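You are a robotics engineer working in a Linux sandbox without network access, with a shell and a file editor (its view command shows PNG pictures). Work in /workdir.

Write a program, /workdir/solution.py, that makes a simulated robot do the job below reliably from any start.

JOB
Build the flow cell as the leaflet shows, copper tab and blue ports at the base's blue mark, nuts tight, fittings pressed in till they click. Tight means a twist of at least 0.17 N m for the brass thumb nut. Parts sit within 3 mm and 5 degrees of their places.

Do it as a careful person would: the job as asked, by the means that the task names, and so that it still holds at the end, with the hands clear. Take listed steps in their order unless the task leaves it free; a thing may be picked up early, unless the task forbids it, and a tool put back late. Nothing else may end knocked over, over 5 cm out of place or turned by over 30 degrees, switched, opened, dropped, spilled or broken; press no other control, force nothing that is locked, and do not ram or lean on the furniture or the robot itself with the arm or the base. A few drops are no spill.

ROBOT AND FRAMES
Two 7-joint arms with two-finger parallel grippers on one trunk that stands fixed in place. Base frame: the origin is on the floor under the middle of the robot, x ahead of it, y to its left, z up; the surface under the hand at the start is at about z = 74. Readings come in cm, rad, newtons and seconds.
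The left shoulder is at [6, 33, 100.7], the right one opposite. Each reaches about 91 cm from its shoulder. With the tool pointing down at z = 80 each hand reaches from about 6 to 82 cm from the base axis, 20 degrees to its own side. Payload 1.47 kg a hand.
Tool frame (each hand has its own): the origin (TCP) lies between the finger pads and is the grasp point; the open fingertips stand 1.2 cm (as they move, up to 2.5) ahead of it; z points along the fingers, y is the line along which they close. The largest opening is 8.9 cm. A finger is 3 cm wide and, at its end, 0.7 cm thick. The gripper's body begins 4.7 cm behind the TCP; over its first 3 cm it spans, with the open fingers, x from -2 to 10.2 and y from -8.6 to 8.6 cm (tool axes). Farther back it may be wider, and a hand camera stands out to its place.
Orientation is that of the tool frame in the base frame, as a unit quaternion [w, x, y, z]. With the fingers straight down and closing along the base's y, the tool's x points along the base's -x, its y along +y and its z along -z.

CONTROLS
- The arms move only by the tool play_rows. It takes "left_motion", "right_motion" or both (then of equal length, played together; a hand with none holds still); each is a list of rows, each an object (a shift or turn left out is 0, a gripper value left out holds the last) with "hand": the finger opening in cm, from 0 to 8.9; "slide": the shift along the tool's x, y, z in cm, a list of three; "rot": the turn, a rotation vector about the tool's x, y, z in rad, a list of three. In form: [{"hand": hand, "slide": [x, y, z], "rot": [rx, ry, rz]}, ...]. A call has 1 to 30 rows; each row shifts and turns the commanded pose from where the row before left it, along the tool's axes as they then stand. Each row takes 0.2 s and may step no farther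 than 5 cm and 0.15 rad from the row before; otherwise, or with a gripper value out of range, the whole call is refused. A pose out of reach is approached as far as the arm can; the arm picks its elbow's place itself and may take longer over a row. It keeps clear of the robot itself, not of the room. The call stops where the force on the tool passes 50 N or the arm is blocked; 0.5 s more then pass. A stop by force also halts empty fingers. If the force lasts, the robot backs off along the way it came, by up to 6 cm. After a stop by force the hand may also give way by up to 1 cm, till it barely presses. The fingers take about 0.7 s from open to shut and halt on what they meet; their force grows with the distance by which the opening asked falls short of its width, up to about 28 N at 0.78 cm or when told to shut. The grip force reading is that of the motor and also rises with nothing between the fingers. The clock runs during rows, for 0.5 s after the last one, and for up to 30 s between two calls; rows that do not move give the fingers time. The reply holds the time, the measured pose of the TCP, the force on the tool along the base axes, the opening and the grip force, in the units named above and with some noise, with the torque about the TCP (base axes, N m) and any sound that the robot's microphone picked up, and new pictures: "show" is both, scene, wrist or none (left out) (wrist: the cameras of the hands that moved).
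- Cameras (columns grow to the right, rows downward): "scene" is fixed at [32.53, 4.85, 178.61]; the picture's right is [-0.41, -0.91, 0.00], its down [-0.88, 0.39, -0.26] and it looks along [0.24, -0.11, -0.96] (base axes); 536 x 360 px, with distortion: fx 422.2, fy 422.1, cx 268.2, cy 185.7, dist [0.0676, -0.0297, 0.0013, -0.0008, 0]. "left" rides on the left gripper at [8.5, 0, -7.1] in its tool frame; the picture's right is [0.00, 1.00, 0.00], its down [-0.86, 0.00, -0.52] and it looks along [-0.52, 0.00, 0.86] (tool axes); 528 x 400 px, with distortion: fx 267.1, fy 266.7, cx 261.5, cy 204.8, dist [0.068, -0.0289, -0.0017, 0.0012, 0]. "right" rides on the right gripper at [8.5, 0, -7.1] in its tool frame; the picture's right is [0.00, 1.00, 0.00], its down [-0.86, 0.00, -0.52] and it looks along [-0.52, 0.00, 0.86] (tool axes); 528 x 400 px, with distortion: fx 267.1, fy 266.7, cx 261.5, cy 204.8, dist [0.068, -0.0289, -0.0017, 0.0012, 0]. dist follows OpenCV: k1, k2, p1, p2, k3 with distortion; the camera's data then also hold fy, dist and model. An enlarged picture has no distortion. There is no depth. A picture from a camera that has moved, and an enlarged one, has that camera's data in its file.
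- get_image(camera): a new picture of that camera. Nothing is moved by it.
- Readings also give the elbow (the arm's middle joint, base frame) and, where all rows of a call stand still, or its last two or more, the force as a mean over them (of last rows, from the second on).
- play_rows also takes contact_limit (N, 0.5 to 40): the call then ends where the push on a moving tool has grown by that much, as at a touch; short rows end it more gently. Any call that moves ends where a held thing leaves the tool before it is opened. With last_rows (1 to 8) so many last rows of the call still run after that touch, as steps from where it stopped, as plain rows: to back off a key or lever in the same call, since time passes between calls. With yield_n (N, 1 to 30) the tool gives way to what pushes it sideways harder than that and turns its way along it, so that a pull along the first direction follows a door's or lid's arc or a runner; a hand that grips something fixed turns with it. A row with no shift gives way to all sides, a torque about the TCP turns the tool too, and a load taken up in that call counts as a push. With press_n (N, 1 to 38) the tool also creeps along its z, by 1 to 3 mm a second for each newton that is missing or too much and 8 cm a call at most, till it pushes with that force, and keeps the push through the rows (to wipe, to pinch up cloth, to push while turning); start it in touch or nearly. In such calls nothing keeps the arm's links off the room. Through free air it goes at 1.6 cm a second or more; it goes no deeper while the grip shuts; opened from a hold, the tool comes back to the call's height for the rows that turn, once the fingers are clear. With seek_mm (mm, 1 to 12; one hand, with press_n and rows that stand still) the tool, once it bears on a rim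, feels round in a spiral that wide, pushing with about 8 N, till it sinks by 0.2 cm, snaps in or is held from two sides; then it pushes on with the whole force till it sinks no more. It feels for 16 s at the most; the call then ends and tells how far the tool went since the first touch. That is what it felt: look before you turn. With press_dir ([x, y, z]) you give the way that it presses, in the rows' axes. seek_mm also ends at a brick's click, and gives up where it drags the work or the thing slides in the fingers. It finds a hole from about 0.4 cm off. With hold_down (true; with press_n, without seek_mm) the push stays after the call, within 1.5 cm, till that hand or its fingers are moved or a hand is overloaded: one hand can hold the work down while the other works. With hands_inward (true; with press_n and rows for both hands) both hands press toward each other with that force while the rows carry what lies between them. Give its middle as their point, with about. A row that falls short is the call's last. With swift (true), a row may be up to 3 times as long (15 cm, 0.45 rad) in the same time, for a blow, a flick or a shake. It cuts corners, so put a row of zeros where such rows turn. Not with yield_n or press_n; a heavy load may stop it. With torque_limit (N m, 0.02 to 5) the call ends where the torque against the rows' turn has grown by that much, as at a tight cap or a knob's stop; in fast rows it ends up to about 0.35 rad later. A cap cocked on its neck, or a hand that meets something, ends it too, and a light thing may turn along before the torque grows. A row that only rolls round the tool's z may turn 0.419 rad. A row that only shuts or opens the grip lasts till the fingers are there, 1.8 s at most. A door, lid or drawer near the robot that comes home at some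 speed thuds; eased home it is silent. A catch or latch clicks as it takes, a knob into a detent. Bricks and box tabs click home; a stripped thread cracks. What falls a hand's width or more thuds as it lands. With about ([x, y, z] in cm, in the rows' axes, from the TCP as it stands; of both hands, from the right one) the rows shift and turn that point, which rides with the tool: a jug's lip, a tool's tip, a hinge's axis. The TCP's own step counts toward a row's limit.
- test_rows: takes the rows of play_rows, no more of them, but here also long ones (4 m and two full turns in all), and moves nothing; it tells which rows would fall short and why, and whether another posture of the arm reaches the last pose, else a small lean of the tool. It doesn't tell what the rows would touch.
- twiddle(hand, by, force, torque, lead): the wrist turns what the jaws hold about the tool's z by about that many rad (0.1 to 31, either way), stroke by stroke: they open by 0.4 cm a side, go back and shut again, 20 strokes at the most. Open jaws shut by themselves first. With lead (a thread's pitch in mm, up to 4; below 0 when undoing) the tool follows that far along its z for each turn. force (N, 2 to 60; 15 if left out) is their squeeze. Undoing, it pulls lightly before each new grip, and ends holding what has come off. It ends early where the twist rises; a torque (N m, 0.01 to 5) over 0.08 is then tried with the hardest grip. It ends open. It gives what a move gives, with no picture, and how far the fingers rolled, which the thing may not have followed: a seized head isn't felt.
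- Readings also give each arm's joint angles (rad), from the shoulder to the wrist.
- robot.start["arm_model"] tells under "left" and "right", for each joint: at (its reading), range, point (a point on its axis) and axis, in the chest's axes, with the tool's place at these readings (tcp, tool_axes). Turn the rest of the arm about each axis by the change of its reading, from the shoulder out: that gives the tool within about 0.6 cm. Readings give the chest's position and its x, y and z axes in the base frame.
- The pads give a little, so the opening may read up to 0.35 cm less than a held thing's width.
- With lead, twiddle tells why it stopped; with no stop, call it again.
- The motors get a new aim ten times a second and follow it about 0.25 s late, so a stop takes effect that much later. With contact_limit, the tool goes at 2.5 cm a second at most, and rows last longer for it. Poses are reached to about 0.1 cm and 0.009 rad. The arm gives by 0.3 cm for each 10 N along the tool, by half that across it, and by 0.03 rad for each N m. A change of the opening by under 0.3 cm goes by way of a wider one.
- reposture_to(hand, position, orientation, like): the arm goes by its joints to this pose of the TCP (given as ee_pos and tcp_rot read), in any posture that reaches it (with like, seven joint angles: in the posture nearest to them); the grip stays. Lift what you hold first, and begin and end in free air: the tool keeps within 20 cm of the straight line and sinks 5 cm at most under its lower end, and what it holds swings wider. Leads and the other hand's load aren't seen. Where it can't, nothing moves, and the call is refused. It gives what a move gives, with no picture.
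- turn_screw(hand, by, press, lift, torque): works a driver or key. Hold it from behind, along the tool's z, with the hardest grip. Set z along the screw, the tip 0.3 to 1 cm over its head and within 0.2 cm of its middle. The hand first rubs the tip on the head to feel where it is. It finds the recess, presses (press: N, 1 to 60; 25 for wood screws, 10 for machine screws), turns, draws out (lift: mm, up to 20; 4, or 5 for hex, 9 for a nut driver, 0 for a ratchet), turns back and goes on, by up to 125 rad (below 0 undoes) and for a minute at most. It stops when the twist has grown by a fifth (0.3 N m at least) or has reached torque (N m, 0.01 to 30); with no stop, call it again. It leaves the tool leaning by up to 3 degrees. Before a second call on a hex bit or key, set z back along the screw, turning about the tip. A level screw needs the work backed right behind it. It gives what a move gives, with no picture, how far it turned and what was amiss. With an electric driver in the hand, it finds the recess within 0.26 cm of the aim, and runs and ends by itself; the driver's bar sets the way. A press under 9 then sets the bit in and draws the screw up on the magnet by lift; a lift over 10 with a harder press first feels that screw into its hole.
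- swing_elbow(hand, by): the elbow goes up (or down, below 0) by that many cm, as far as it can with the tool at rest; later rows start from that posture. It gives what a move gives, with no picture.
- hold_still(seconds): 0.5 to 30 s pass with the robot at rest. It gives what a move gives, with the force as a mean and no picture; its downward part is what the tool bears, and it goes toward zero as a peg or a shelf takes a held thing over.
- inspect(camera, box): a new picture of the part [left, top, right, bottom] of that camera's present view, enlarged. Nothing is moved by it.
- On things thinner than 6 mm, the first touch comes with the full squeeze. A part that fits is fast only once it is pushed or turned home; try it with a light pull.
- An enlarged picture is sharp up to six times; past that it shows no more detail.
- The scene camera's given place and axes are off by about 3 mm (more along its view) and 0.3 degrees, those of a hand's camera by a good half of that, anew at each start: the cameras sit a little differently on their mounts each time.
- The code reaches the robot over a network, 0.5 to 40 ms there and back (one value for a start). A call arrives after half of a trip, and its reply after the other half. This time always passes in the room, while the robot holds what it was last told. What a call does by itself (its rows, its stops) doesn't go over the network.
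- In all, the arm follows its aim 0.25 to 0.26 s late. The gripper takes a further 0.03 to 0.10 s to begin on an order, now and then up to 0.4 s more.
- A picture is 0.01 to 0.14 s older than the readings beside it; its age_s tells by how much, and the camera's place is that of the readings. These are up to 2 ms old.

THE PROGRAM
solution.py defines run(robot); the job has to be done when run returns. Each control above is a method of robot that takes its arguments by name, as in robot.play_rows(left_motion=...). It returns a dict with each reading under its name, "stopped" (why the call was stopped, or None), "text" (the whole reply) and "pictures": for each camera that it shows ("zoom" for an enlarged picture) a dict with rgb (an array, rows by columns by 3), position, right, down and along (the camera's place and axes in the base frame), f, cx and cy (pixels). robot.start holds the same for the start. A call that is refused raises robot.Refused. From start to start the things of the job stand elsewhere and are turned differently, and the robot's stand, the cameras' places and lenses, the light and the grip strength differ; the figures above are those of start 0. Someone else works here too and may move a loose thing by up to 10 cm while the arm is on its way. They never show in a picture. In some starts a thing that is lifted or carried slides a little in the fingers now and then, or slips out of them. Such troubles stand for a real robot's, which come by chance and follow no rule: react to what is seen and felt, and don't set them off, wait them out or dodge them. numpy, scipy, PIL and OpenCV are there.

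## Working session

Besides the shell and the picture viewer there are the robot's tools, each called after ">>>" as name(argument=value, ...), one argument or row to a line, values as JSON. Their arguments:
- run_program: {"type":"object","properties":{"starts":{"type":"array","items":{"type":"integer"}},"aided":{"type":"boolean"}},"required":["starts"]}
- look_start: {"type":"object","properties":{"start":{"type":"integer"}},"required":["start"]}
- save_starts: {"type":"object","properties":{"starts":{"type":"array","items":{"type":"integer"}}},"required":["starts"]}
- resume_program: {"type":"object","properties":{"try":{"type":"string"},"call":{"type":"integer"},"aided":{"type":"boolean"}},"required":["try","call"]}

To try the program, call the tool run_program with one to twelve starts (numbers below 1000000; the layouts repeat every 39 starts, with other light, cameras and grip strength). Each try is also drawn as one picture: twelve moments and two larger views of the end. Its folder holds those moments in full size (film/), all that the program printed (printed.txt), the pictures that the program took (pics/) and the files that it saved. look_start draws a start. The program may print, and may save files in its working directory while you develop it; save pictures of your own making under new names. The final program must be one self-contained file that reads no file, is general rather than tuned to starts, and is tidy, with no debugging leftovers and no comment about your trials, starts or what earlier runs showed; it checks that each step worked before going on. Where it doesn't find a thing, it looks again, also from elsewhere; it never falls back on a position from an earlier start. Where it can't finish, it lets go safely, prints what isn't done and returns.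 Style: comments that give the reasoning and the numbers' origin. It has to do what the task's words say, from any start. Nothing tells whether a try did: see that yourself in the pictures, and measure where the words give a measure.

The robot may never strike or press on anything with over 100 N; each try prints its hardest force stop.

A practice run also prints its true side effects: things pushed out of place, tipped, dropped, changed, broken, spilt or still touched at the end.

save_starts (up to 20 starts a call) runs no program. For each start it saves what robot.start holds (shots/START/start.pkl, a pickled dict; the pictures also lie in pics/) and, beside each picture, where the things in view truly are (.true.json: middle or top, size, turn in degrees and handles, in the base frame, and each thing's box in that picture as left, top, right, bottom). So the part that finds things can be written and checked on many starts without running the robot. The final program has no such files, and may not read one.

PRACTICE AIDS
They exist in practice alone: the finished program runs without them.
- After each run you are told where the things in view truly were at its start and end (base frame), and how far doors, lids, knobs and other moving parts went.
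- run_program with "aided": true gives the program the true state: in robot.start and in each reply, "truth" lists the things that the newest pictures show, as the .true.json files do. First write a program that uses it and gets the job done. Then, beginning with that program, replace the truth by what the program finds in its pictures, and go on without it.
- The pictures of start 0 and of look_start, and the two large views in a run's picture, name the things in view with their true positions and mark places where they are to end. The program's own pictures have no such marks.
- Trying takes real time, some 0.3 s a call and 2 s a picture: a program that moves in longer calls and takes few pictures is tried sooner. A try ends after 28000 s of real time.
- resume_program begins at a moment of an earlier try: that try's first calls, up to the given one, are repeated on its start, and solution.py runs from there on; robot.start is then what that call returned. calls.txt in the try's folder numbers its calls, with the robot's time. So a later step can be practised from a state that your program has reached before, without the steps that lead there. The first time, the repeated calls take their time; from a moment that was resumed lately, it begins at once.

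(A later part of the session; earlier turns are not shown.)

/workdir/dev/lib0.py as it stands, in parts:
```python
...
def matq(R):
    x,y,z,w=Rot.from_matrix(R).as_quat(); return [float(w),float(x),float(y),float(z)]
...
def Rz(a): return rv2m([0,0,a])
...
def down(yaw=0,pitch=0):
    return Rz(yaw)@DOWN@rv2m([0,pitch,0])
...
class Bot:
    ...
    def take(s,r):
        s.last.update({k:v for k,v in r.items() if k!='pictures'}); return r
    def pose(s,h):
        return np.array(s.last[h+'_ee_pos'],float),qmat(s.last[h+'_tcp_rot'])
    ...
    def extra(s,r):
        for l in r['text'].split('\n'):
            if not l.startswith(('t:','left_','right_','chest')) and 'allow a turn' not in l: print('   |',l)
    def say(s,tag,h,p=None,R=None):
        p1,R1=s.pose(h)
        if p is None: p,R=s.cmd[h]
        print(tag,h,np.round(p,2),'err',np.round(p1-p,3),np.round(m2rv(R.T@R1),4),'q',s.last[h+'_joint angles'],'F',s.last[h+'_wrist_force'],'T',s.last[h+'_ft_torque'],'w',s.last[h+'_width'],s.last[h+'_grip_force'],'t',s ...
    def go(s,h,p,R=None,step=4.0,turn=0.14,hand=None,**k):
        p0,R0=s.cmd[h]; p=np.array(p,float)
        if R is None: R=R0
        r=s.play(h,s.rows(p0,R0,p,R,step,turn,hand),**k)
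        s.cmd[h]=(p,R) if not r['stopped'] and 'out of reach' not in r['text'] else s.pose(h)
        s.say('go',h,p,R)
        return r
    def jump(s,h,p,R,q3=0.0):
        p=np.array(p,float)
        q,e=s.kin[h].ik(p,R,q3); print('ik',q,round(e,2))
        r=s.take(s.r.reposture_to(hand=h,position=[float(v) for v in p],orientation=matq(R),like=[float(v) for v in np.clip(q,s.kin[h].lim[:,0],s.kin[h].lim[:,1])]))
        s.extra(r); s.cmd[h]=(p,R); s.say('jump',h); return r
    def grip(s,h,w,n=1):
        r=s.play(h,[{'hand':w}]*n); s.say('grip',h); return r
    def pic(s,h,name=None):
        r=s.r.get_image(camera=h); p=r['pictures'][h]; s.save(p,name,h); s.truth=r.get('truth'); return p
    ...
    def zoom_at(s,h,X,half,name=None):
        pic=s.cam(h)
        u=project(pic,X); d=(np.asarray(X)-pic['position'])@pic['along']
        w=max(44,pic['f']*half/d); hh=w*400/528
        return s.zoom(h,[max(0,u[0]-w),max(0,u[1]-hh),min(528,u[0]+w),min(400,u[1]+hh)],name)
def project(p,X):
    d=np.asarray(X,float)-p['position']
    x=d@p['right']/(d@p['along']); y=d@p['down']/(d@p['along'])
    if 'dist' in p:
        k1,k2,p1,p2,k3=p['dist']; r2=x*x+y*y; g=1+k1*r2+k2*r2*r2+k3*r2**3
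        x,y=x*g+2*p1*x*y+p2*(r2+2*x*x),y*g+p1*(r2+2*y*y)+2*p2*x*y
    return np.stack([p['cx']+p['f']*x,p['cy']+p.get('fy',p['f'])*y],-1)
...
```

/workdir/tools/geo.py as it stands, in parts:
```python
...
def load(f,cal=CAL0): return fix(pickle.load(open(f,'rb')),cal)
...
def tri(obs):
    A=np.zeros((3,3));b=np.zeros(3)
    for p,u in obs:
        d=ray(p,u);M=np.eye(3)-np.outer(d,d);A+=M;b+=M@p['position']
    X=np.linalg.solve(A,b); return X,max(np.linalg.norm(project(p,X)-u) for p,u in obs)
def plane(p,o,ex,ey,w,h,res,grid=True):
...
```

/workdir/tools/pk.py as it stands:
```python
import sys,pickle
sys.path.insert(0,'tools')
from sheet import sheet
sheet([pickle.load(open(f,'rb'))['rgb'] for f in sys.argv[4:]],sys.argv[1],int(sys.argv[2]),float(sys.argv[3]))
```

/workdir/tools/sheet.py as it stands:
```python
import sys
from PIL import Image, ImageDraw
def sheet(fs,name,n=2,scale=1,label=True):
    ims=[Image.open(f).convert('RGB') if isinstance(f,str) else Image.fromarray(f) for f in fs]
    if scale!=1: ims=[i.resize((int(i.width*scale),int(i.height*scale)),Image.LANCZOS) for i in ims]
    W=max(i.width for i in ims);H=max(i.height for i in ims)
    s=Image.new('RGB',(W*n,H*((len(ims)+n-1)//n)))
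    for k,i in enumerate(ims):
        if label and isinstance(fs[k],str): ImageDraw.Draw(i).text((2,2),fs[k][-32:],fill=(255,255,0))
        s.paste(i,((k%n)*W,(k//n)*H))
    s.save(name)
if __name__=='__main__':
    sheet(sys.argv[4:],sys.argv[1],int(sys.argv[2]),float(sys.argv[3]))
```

View /workdir/pics/a.png

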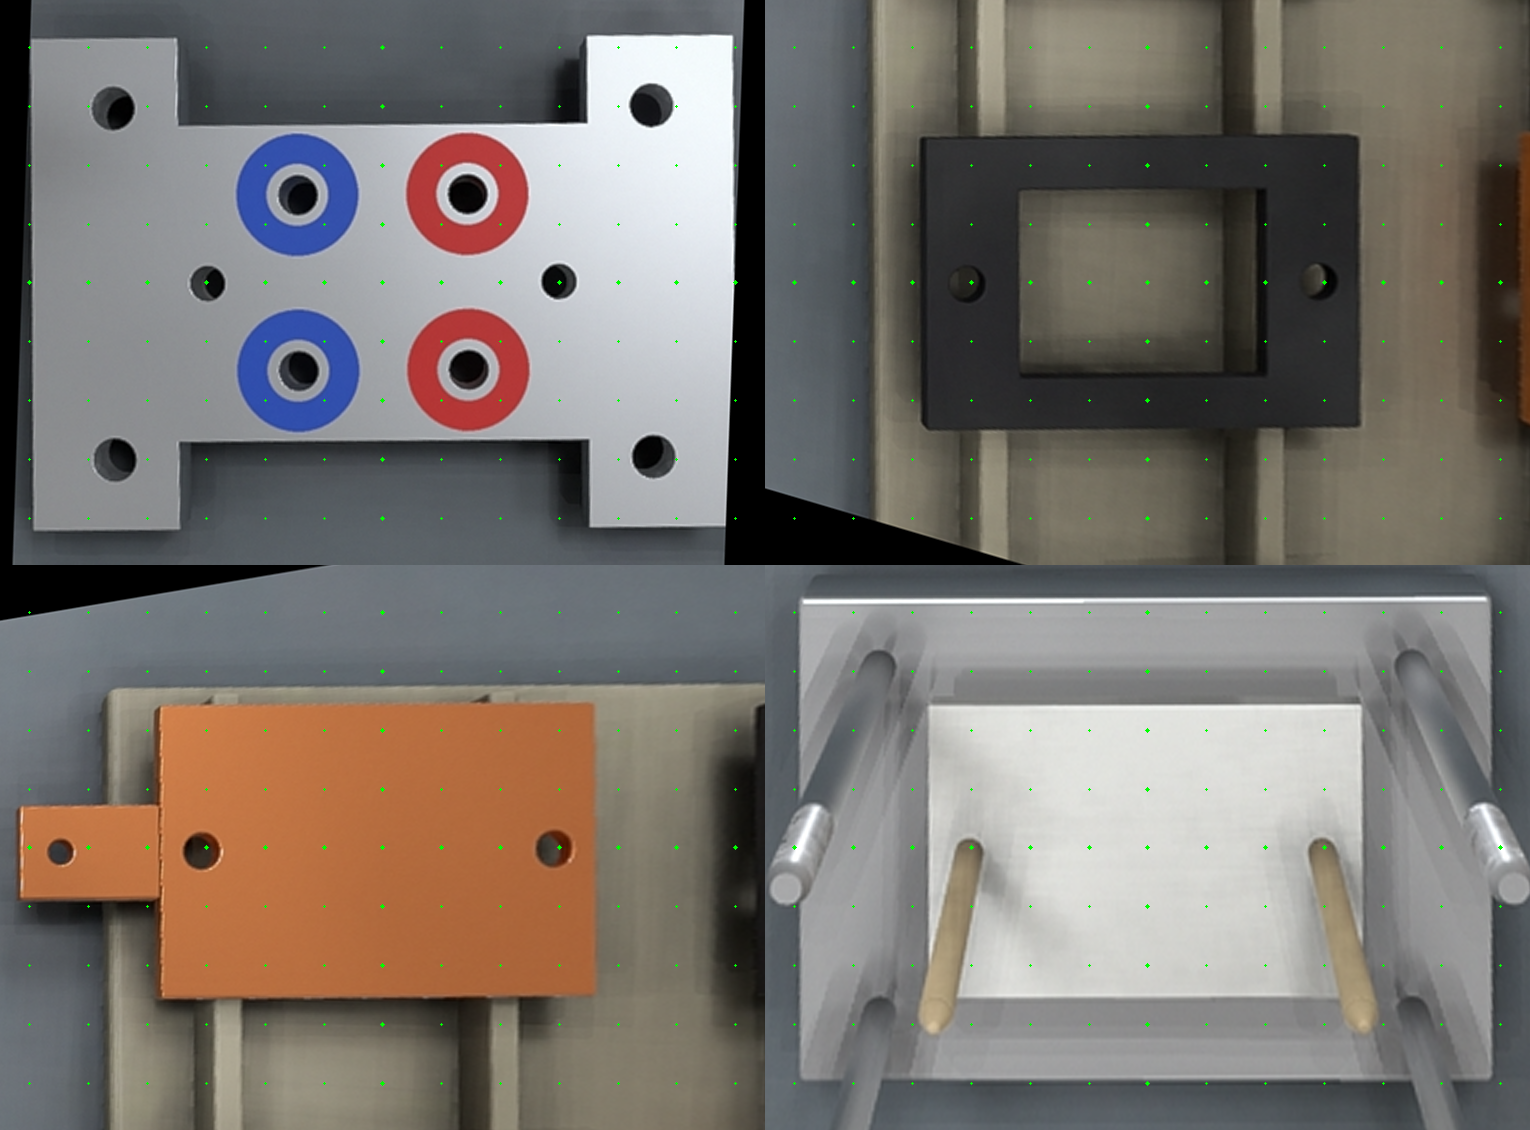

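```bash
cd /workdir; cat > /tmp/m.py <<'E'
exec(open('tools/geo.py').read())
R='runs/005_start0/'
B=[load(R+f'base{k}.pkl') for k in range(5)]
c=np.array([58.4,-12,0]); M=Rz(np.radians(15))
def show(n,obs):
    X,e=tri([(B[k],np.array(u,float)) for k,u in obs]); print(n,M.T@(X-c),round(e,1))
show('pin',[(1,(885-528,238)),(2,(1326-1056,159)),(3,(183,633-399)),(4,(714-528,650-399))])
show('pin',[(1,(714-528,238)),(2,(1326-1056,302)),(3,(354,633-399)),(4,(881-528,650-399))])
ims=[]
for s in range(20):
    st=pickle.load(open(f'shots/{s}/start.pkl','rb')); p=st['pictures']['scene']
    res=0.2
    gx=np.arange(105,25,-res); gy=np.arange(20,-70,-res)
    P=np.stack(np.broadcast_arrays(gx[:,None],gy[None,:],74.5),-1)
    u=project(p,P).astype(np.float32); im=cv2.remap(p['rgb'],u[...,0],u[...,1],cv2.INTER_CUBIC)
    for x in range(30,105,10):
        for y in range(-60,20,10): cv2.circle(im,(int((20-y)/res),int((105-x)/res)),1,(0,255,0),-1)
    for sy in (-33,33): cv2.circle(im,(int((20-sy)/res),int((105-6)/res)),int(72/res),(255,255,0),1)
    cv2.putText(im,str(s),(5,20),0,0.7,(255,255,0),2)
    ims.append(im)
sheet(ims[:12],'pics/a.png',4); sheet(ims[12:],'pics/b.png',4)
E
python /tmp/m.py
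```

```text
pin [ 2.909 -0.052 80.597] 1.3
pin [-3.03  -0.074 80.612] 1.3
```

View /workdir/pics/a.png

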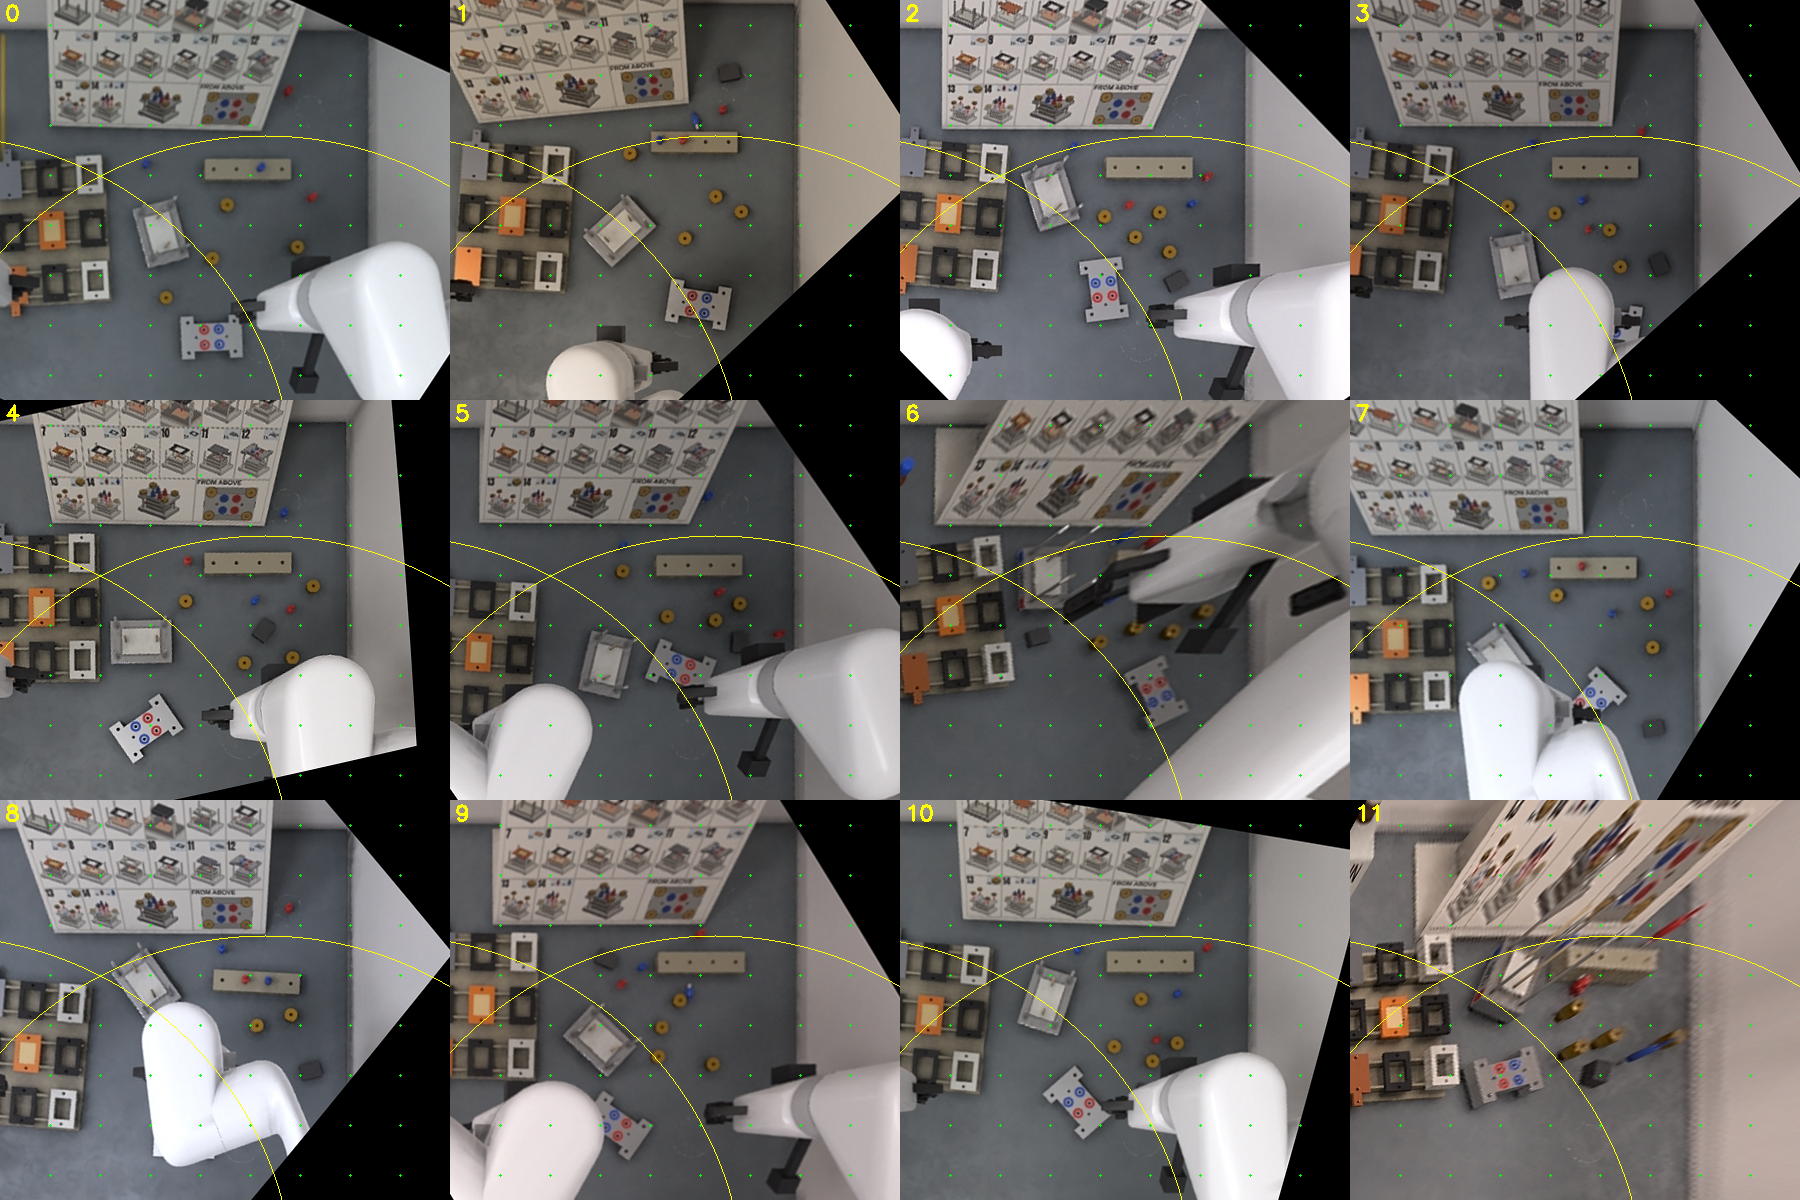

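View /workdir/pics/b.png

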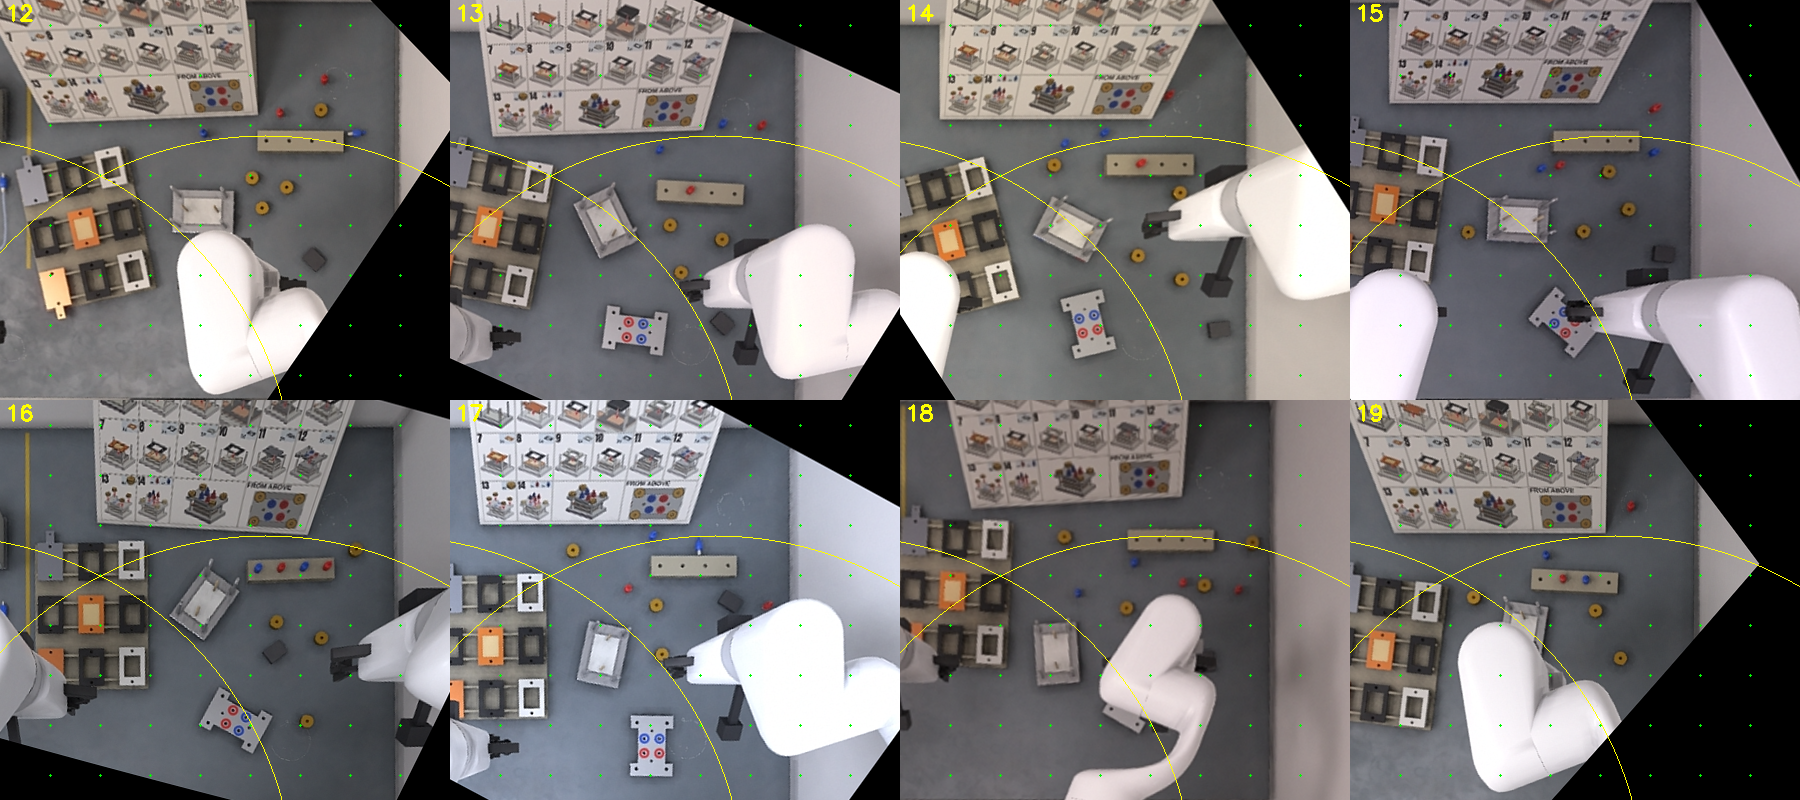

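```bash
cd /workdir; cat >> dev/lib0.py <<'E'
def fine(b,h,p,R):
    r=b.take(b.r.reposture_to(hand=h,position=[float(v) for v in p],orientation=matq(R),like=b.last[h+'_joint angles']))
    b.extra(r); b.cmd[h]=(np.array(p,float),R); b.say('fine',h)
def tipz(w): return float(np.interp(w,[0,1.2,2.5,5,7,8.9],[2.45,2.5,2.5,2.25,1.85,1.2]))
def truth(b,name):
    for t in b.truth['things'] if isinstance(b.truth,dict) else b.truth:
        if name in t['name']: print('   T',t['name'],t['centre'],t['yaw'],t['tilt'],t['foot_top_z'])
E
cat > dev/e4.py <<'E'
def run(robot):
    b=Bot(robot); t0=time.time(); D=np.radians
    B=np.array([58.36,-12.06]); by=D(15)
    park={'left':[30,35,105],'right':[35,-33,105]}
    def move(h,xy,z,yaw,th,w,zs,yaw2,name,below=0.1,to=B):
        zt=z-below+tipz(w)
        b.jump(h,[*xy,92],down(yaw)); b.go(h,[*xy,zt+3],hand=w+1.4); fine(b,h,[*xy,zt+2],down(yaw))
        b.go(h,[*xy,zt],contact_limit=8); b.grip(h,w-0.8)
        b.go(h,[*xy,zt+1.5],step=0.75); b.go(h,[*xy,92]); b.zoom_at(h,b.pose(h)[0]-[0,0,2],7,name+'_hand')
        b.jump(h,[*to,92],down(yaw2)); off=tipz(w)-below
        b.go(h,[*to,83+off]); fine(b,h,[*to,(82.6 if name=='end' else 81.0)+off],down(yaw2)); b.zoom_at(h,b.pose(h)[0]-[0,0,3],8,name+'_over')
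        b.go(h,[*to,zs+off+0.05],step=0.5,contact_limit=8)
        b.grip(h,w+1.0); b.go(h,[*to,92]); b.zoom_at(h,[*to,zs],8,name+'_done'); print('real',time.time()-t0)
    b.jump('left',park['left'],down(D(90)))
    move('right',[48.04,16.85],75.5,D(183),0.3,5,75.95,D(195),'cu')
    move('right',[48.5,8.9],75.5,D(183),0.3,5,76.25,D(195),'g1')
    move('right',[49.4,-41.2],74.0,D(-83),1,3,76.25,D(195),'felt',below=-0.4)
    move('right',[49.0,0.9],75.5,D(183),0.8,5,76.55,D(195),'f1',below=-0.1)
    move('right',[59.4,1.5],75.5,D(183),0.3,5,77.35,D(195),'g2')
    move('right',[58.9,9.5],75.5,D(183),0.3,5,77.65,D(195),'mem')
    b.jump('right',park['right'],down(D(-90)))
    move('left',[58.4,17.5],75.5,D(3),0.3,5,77.95,D(15),'g3')
    move('left',[69.7,2.1],75.5,D(3),0.8,5,78.25,D(15),'f2',below=-0.1)
    move('left',[69.3,10.1],75.5,D(3),0.3,5,79.05,D(15),'g4')
    move('left',[68.8,18.14],75.5,D(3),0.3,5,79.35,D(15),'an')
    b.jump('left',park['left'],down(D(90)))
    move('right',[37.87,-22.175],74.0,D(92.4+180),1.4,5.4,79.65,D(195),'end',below=-0.3)
    b.pic('scene'); truth(b,'')
E
cat dev/lib0.py dev/e4.py > solution.py
```

```text
(no output)
```

>>> run_program(
  starts=[0],
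  aided=true,
)

```text
start 0: the program crashed; ended at 134 s after 115 calls; force stops 0; side effects: none; picture: runs/007_start0/film.png
truly, at the start (base frame, cm): cell base middle [58.4, -12.0, 78.2], turned 15.0 degrees; copper cathode middle [46.8, 16.8, 75.6], turned -177.0 degrees; black gasket middle [48.5, 8.9, 75.6], turned -177.0 degrees; white flow frame middle [69.7, 2.1, 75.9], turned 3.0 degrees; black gasket middle [59.4, 1.5, 75.6], turned 3.0 degrees; orange membrane middle [58.9, 9.5, 75.6], turned 3.0 degrees; black gasket middle [69.3, 10.1, 75.6], turned 3.0 degrees; white flow frame middle [49.0, 0.9, 75.9], turned -177.0 degrees; black gasket middle [58.4, 17.5, 75.6], turned 3.0 degrees; titanium anode middle [70.0, 18.2, 75.6], turned 3.0 degrees; carbon felt pad middle [49.4, -41.2, 74.5], turned -83.0 degrees; cell end plate middle [37.9, -22.1, 74.7], turned 92.0 degrees; brass thumb nut middle [45.7, -13.1, 74.8], turned 9.0 degrees; brass thumb nut middle [53.5, -22.2, 74.8], turned 69.0 degrees; brass thumb nut middle [64.1, -25.1, 74.8], turned 36.0 degrees; brass thumb nut middle [55.8, -39.1, 74.8], turned 66.0 degrees
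truly, at the end (base frame, cm): cell base middle [58.4, -12.0, 78.2], turned 15.0 degrees; copper cathode middle [57.3, -12.3, 76.1], turned -165.0 degrees; black gasket middle [48.5, 9.0, 75.6], turned -177.0 degrees; white flow frame middle [69.7, 2.2, 75.9], turned 3.0 degrees; black gasket middle [58.4, -12.0, 78.2], turned 15.0 degrees; orange membrane middle [58.4, -12.1, 78.5], turned 15.0 degrees; black gasket middle [69.3, 10.2, 75.6], turned 3.0 degrees; white flow frame middle [58.5, -12.1, 77.7], turned -165.0 degrees; black gasket middle [58.5, -12.0, 78.8], turned 15.0 degrees; titanium anode middle [70.0, 18.2, 75.6], turned 3.0 degrees; cell end plate middle [37.9, -22.1, 74.7], turned 92.0 degrees; brass thumb nut middle [45.7, -13.1, 74.8], turned 9.0 degrees; brass thumb nut middle [53.5, -22.2, 74.8], turned 69.0 degrees; brass thumb nut middle [64.1, -25.1, 74.8], turned 36.0 degrees; brass thumb nut middle [55.8, -39.1, 74.8], turned 66.0 degrees; blue hose fitting middle [71.2, -31.4, 76.5], turned 90.0 degrees
.005] q [0.7, 0.92, 0.016, 1.0, -0.014, 1.218, -2.171] F [0.3, -0.5, -0.2] T [0.02, 0.0, 0.0] w 5.03 27.2 t 129.4
fine left [ 58.36 -12.06  83.15] err [-0.03 -0.03  0.03] [ 0.002 -0.002  0.005] q [0.702, 0.942, 0.019, 1.018, -0.017, 1.18, -2.166] F [0.1, 0.2, -0.5] T [-0.02, 0.0, 0.0] w 5.03 27.1 t 130.3
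STOP stopped in row 5 (left hand): the force on the tool changed by as much as was asked; the commanded pose now lies on the row's line, as far along as the tool got
   | stopped in row 5 (left hand): the force on the tool changed by as much as was asked; the commanded pose now lies on the row's line, as far along as the tool got
go left [ 58.36 -12.06  80.15] err [0.07 0.   2.18] [ 0.001 -0.008 -0.001] q [0.702, 0.949, 0.019, 1.031, -0.023, 1.154, -2.157] F [0.2, 0.9, -1.2] T [0.02, -0.02, -0.01] w 5.02 26.7 t 131.8
grip left [ 58.43 -12.06  82.33] err [-0.14 -0.1   0.01] [-0.005  0.005  0.   ] q [0.702, 0.956, 0.021, 1.016, -0.023, 1.169, -2.157] F [0.5, 0.6, -0.7] T [-0.01, 0.02, 0.03] w 6.0 0.1 t 132.7
go left [ 58.36 -12.06  92.  ] err [ 0.05  0.04 -0.11] [-0.003  0.004  0.   ] q [0.695, 0.918, 0.037, 0.812, -0.031, 1.412, -2.159] F [0.0, 0.9, -0.2] T [-0.02, 0.02, 0.0] w 6.0 0.0 t 134.0
real 108.07162547111511
ik [ 0.452  1.15   0.     0.42  -0.     1.595 -2.638] 1.56
Traceback (most recent call last):
  File "solution.py", line 149, in run
    move('left',[69.7,2.1],75.5,D(3),0.8,5,78.25,D(15),'f2',below=-0.1)
    ~~~~^^^^^^^^^^^^^^^^^^^^^^^^^^^^^^^^^^^^^^^^^^^^^^^^^^^^^^^^^^^^^^^
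  File "solution.py", line 133, in move
    b.jump(h,[*xy,92],down(yaw)); b.go(h,[*xy,zt+3],hand=w+1.4); fine(b,h,[*xy,zt+2],down(yaw))
    ~~~~~~^^^^^^^^^^^^^^^^^^^^^^
  File "solution.py", line 86, in jump
    r=s.take(s.r.reposture_to(hand=h,position=[float(v) for v in p],orientation=matq(R),like=[float(v) for v in np.clip(q,s.kin[h].lim[:,0],s.kin[h].lim[:,1])]))
             ~~~~~~~~~~~~~~~~^^^^^^^^^^^^^^^^^^^^^^^^^^^^^^^^^^^^^^^^^^^^^^^^^^^^^^^^^^^^^^^^^^^^^^^^^^^^^^^^^^^^^^^^^^^^^^^^^^^^^^^^^^^^^^^^^^^^^^^^^^^^^^^^^^^
Refused: it found no way there; nothing moved
```

```bash
cd /workdir; R=$(ls -d runs/*|tail -1); grep -v "^ik\|^jump" $R/printed.txt | sed 's/ q \[[^]]*\]//' | cut -c1-170 | awk 'NR<=24 || /STOP|\||T c|T b|T w|T o|T t|real/' ; python tools/pk.py pics/a.png 3 1 $R/cu_{hand,over,done}.pkl $R/g1_{hand,over,done}.pkl $R/felt_{hand,over,done}.pkl $R/end_{hand,over,done}.pkl
```

```text
go right [48.04 16.85 80.65] err [0.11 0.21 0.14] [ 0.    -0.004  0.002] F [-0.2, 0.2, 0.0] T [0.01, -0.02, -0.02] w 6.36 0.2 t 7.8
fine right [48.04 16.85 79.65] err [-0.02 -0.01  0.08] [ 0.002 -0.002  0.002] F [0.4, -0.2, 0.5] T [0.02, -0.01, -0.01] w 6.36 0.0 t 8.5
go right [48.04 16.85 77.65] err [-0.15 -0.03  0.03] [ 0.    -0.004  0.002] F [0.2, 0.9, -0.4] T [0.03, -0.01, 0.01] w 6.36 0.0 t 9.8
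grip right [48.04 16.85 77.65] err [-0.14 -0.01  0.06] [ 0.    -0.002  0.002] F [0.0, 0.6, 0.8] T [-0.02, -0.02, -0.01] w 4.99 27.6 t 11.5
go right [48.04 16.85 79.15] err [-0.2  -0.13 -0.06] [ 0.    -0.002  0.002] F [0.1, 0.1, -1.4] T [-0.04, -0.01, 0.03] w 4.99 27.9 t 12.4
go right [48.04 16.85 92.  ] err [-0.05 -0.05  0.15] [ 0.    -0.002  0.002] F [0.0, -0.2, -0.5] T [-0.02, -0.06, -0.01] w 4.99 27.8 t 13.9
go right [ 58.36 -12.06  85.15] err [0.16 0.13 0.08] [0.002 0.    0.005] F [-0.2, 0.6, -0.9] T [0.0, 0.03, 0.03] w 4.99 27.6 t 17.2
fine right [ 58.36 -12.06  83.15] err [0.03 0.03 0.  ] [0.    0.    0.005] F [-0.3, -0.3, -1.9] T [0.02, 0.03, 0.03] w 4.99 27.8 t 18.0
STOP stopped in row 4 (right hand): the force on the tool changed by as much as was asked; the commanded pose now lies on the row's line, as far along as the tool got
   | stopped in row 4 (right hand): the force on the tool changed by as much as was asked; the commanded pose now lies on the row's line, as far along as the tool got
go right [ 58.36 -12.06  78.15] err [0.01 0.02 4.18] [ 0.002 -0.002  0.005] F [-1.4, -0.7, -0.9] T [0.0, 0.01, 0.02] w 4.99 28.2 t 19.3
grip right [ 58.37 -12.04  82.33] err [-0.09 -0.03  0.08] [-0.     0.002 -0.006] F [-0.3, 0.3, -0.1] T [-0.02, 0.01, -0.01] w 6.05 0.0 t 21.0
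go right [ 58.36 -12.06  92.  ] err [-0.16  0.14  0.03] [-0.001  0.004 -0.006] F [-0.1, -0.3, -0.3] T [0.0, -0.02, 0.01] w 6.05 0.1 t 22.1
real 17.536782026290894
go right [48.5   8.9  80.65] err [ 0.07 -0.07 -0.04] [-0.002 -0.002  0.   ] F [-0.1, 0.7, -0.5] T [0.0, 0.0, 0.0] w 6.45 0.1 t 26.1
fine right [48.5   8.9  79.65] err [-0.02  0.04  0.  ] [-0.002 -0.002 -0.002] F [-0.2, -0.4, -0.5] T [0.0, 0.0, -0.01] w 6.45 0.1 t 26.9
go right [48.5   8.9  77.65] err [-0.07  0.17  0.22] [-0.002 -0.002 -0.002] F [0.2, 0.5, -0.5] T [0.02, 0.01, 0.0] w 6.45 0.1 t 28.2
grip right [48.5   8.9  77.65] err [0.04 0.22 0.52] [0. 0. 0.] F [-0.2, -0.7, 5.3] T [-0.03, 0.02, -0.05] w 4.24 0.6 t 29.1
go right [48.5   8.9  79.15] err [-0.13 -0.01  0.12] [-0.002 -0.002 -0.002] F [0.3, 0.6, 0.0] T [0.01, 0.0, 0.0] w 4.24 0.0 t 30.0
go right [48.5  8.9 92. ] err [-0.15 -0.15 -0.16] [-0.002 -0.002 -0.002] F [0.9, 0.5, 0.9] T [0.0, 0.01, -0.02] w 4.24 0.1 t 32.1
go right [ 58.36 -12.06  85.15] err [ 0.02 -0.07 -0.16] [ 0.004  0.003 -0.001] F [-0.7, -0.7, -0.7] T [0.02, -0.02, 0.01] w 4.24 0.1 t 35.2
fine right [ 58.36 -12.06  83.15] err [-0.01 -0.06 -0.02] [ 0.004  0.003 -0.001] F [0.6, -0.4, -1.2] T [-0.02, 0.0, 0.03] w 4.24 0.1 t 36.0
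go right [ 58.36 -12.06  78.45] err [0.05 0.12 0.24] [ 0.004  0.003 -0.001] F [0.6, -0.1, 1.5] T [-0.05, -0.01, -0.01] w 4.24 0.0 t 38.5
grip right [ 58.36 -12.06  78.45] err [0.01 0.02 0.12] [ 0.002  0.002 -0.001] F [0.2, 0.6, 0.4] T [-0.02, 0.0, -0.02] w 6.04 0.0 t 39.4
real 31.349859476089478
real 47.2537260055542
STOP stopped in row 9 (right hand): the force on the tool changed by as much as was asked; the commanded pose now lies on the row's line, as far along as the tool got
   | stopped in row 9 (right hand): the force on the tool changed by as much as was asked; the commanded pose now lies on the row's line, as far along as the tool got
real 61.44464564323425
STOP stopped in row 8 (right hand): the force on the tool changed by as much as was asked; the commanded pose now lies on the row's line, as far along as the tool got
   | stopped in row 8 (right hand): the force on the tool changed by as much as was asked; the commanded pose now lies on the row's line, as far along as the tool got
real 75.58718585968018
STOP stopped in row 7 (right hand): the force on the tool changed by as much as was asked; the commanded pose now lies on the row's line, as far along as the tool got
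   | stopped in row 7 (right hand): the force on the tool changed by as much as was asked; the commanded pose now lies on the row's line, as far along as the tool got
real 90.38756155967712
STOP stopped in row 5 (left hand): the force on the tool changed by as much as was asked; the commanded pose now lies on the row's line, as far along as the tool got
   | stopped in row 5 (left hand): the force on the tool changed by as much as was asked; the commanded pose now lies on the row's line, as far along as the tool got
real 108.07162547111511Traceback (most recent call last):
  File "/workdir/tools/pk.py", line 4, in <module>
    sheet([pickle.load(open(f,'rb'))['rgb'] for f in sys.argv[4:]],sys.argv[1],int(sys.argv[2]),float(sys.argv[3]))
                       ~~~~^^^^^^^^
FileNotFoundError: [Errno 2] No such file or directory: 'runs/007_start0/end_hand.pkl'
```

View /workdir/pics/a.png

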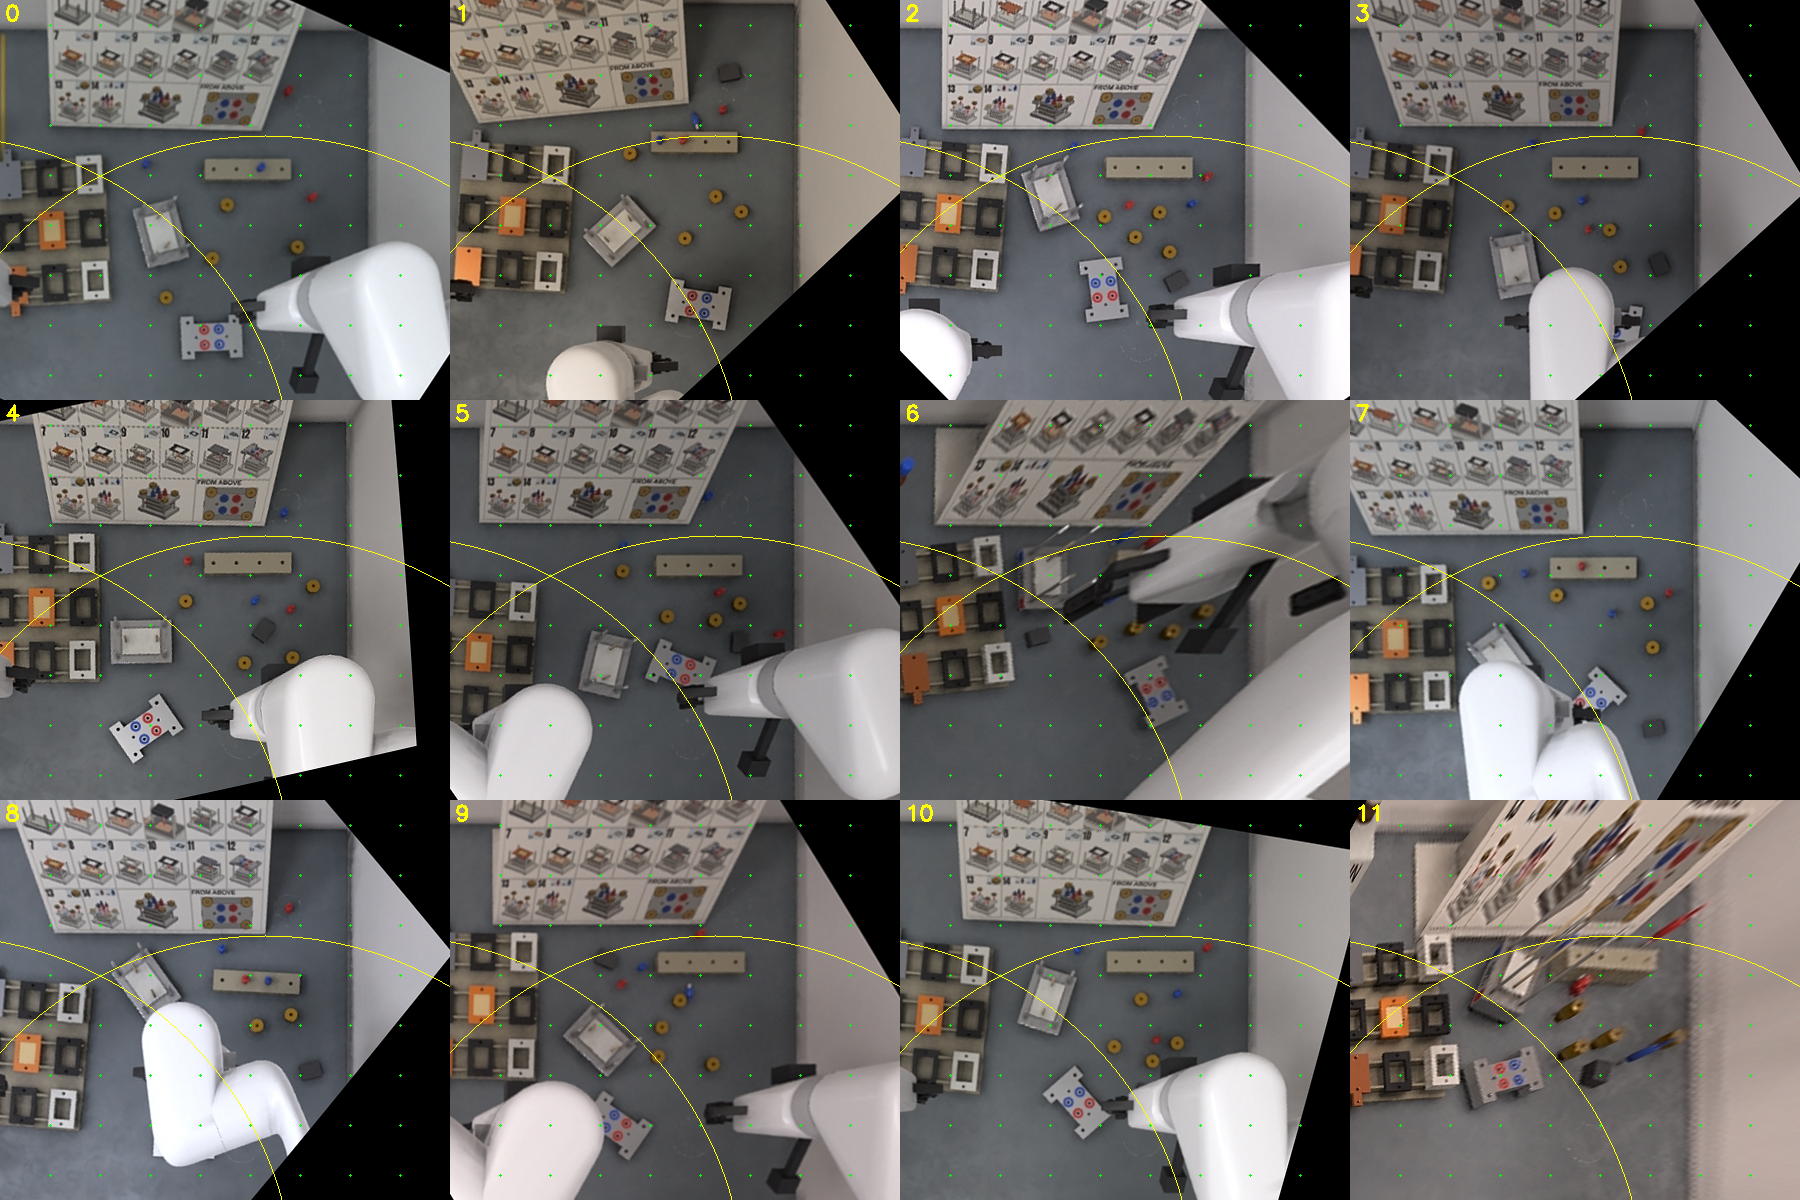

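```bash
cd /workdir; R=runs/007_start0; python tools/pk.py pics/a.png 3 1 $R/cu_{hand,over,done}.pkl $R/felt_{hand,over,done}.pkl $R/g2_{hand,over,done}.pkl; grep -v "^ik\|^jump" $R/printed.txt | sed 's/ q \[[^]]*\]//' | cut -c1-150 | grep -A1 "   | stopped" | grep "^go"; cat > /tmp/m.py <<'E'
exec(open('tools/geo.py').read())
ims=[]
for w in ('8.9','7','5','2.5','1.2'):
    p=pickle.load(open(f'runs/006_start0/fing{w}.pkl','rb')); o=np.array([44.99,-7.99,99.99])
    ims.append(plane(p,o+[3.5 if w in('8.9','7') else 2,1.45,-1],[1,0,0],[0,0,1],2.5,2.5,0.016))
sheet(ims,'pics/b.png',5)
E
python /tmp/m.py
```

```text
go right [ 58.36 -12.06  78.15] err [0.01 0.02 4.18] [ 0.002 -0.002  0.005] F [-1.4, -0.7, -0.9] T [0.0, 0.01, 0.02] w 4.99 28.2 t 19.3
go right [ 58.36 -12.06  78.95] err [ 0.1  -0.02  0.74] [-0.002 -0.002  0.003] F [-0.6, 0.5, 0.1] T [0.01, -0.02, 0.0] w 5.01 27.2 t 74.7
go right [ 58.36 -12.06  79.55] err [-0.02  0.04  0.76] [-0.002  0.002  0.001] F [-0.3, -1.2, 1.1] T [0.0, 0.04, 0.02] w 4.98 27.7 t 92.3
go right [ 58.36 -12.06  79.85] err [ 0.04 -0.02  0.77] [ 0.004  0.003 -0.001] F [0.7, 0.5, 1.9] T [0.07, 0.03, 0.04] w 4.98 27.4 t 109.9
go left [ 58.36 -12.06  80.15] err [0.07 0.   2.18] [ 0.001 -0.008 -0.001] F [0.2, 0.9, -1.2] T [0.02, -0.02, -0.01] w 5.02 26.7 t 131.8
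```

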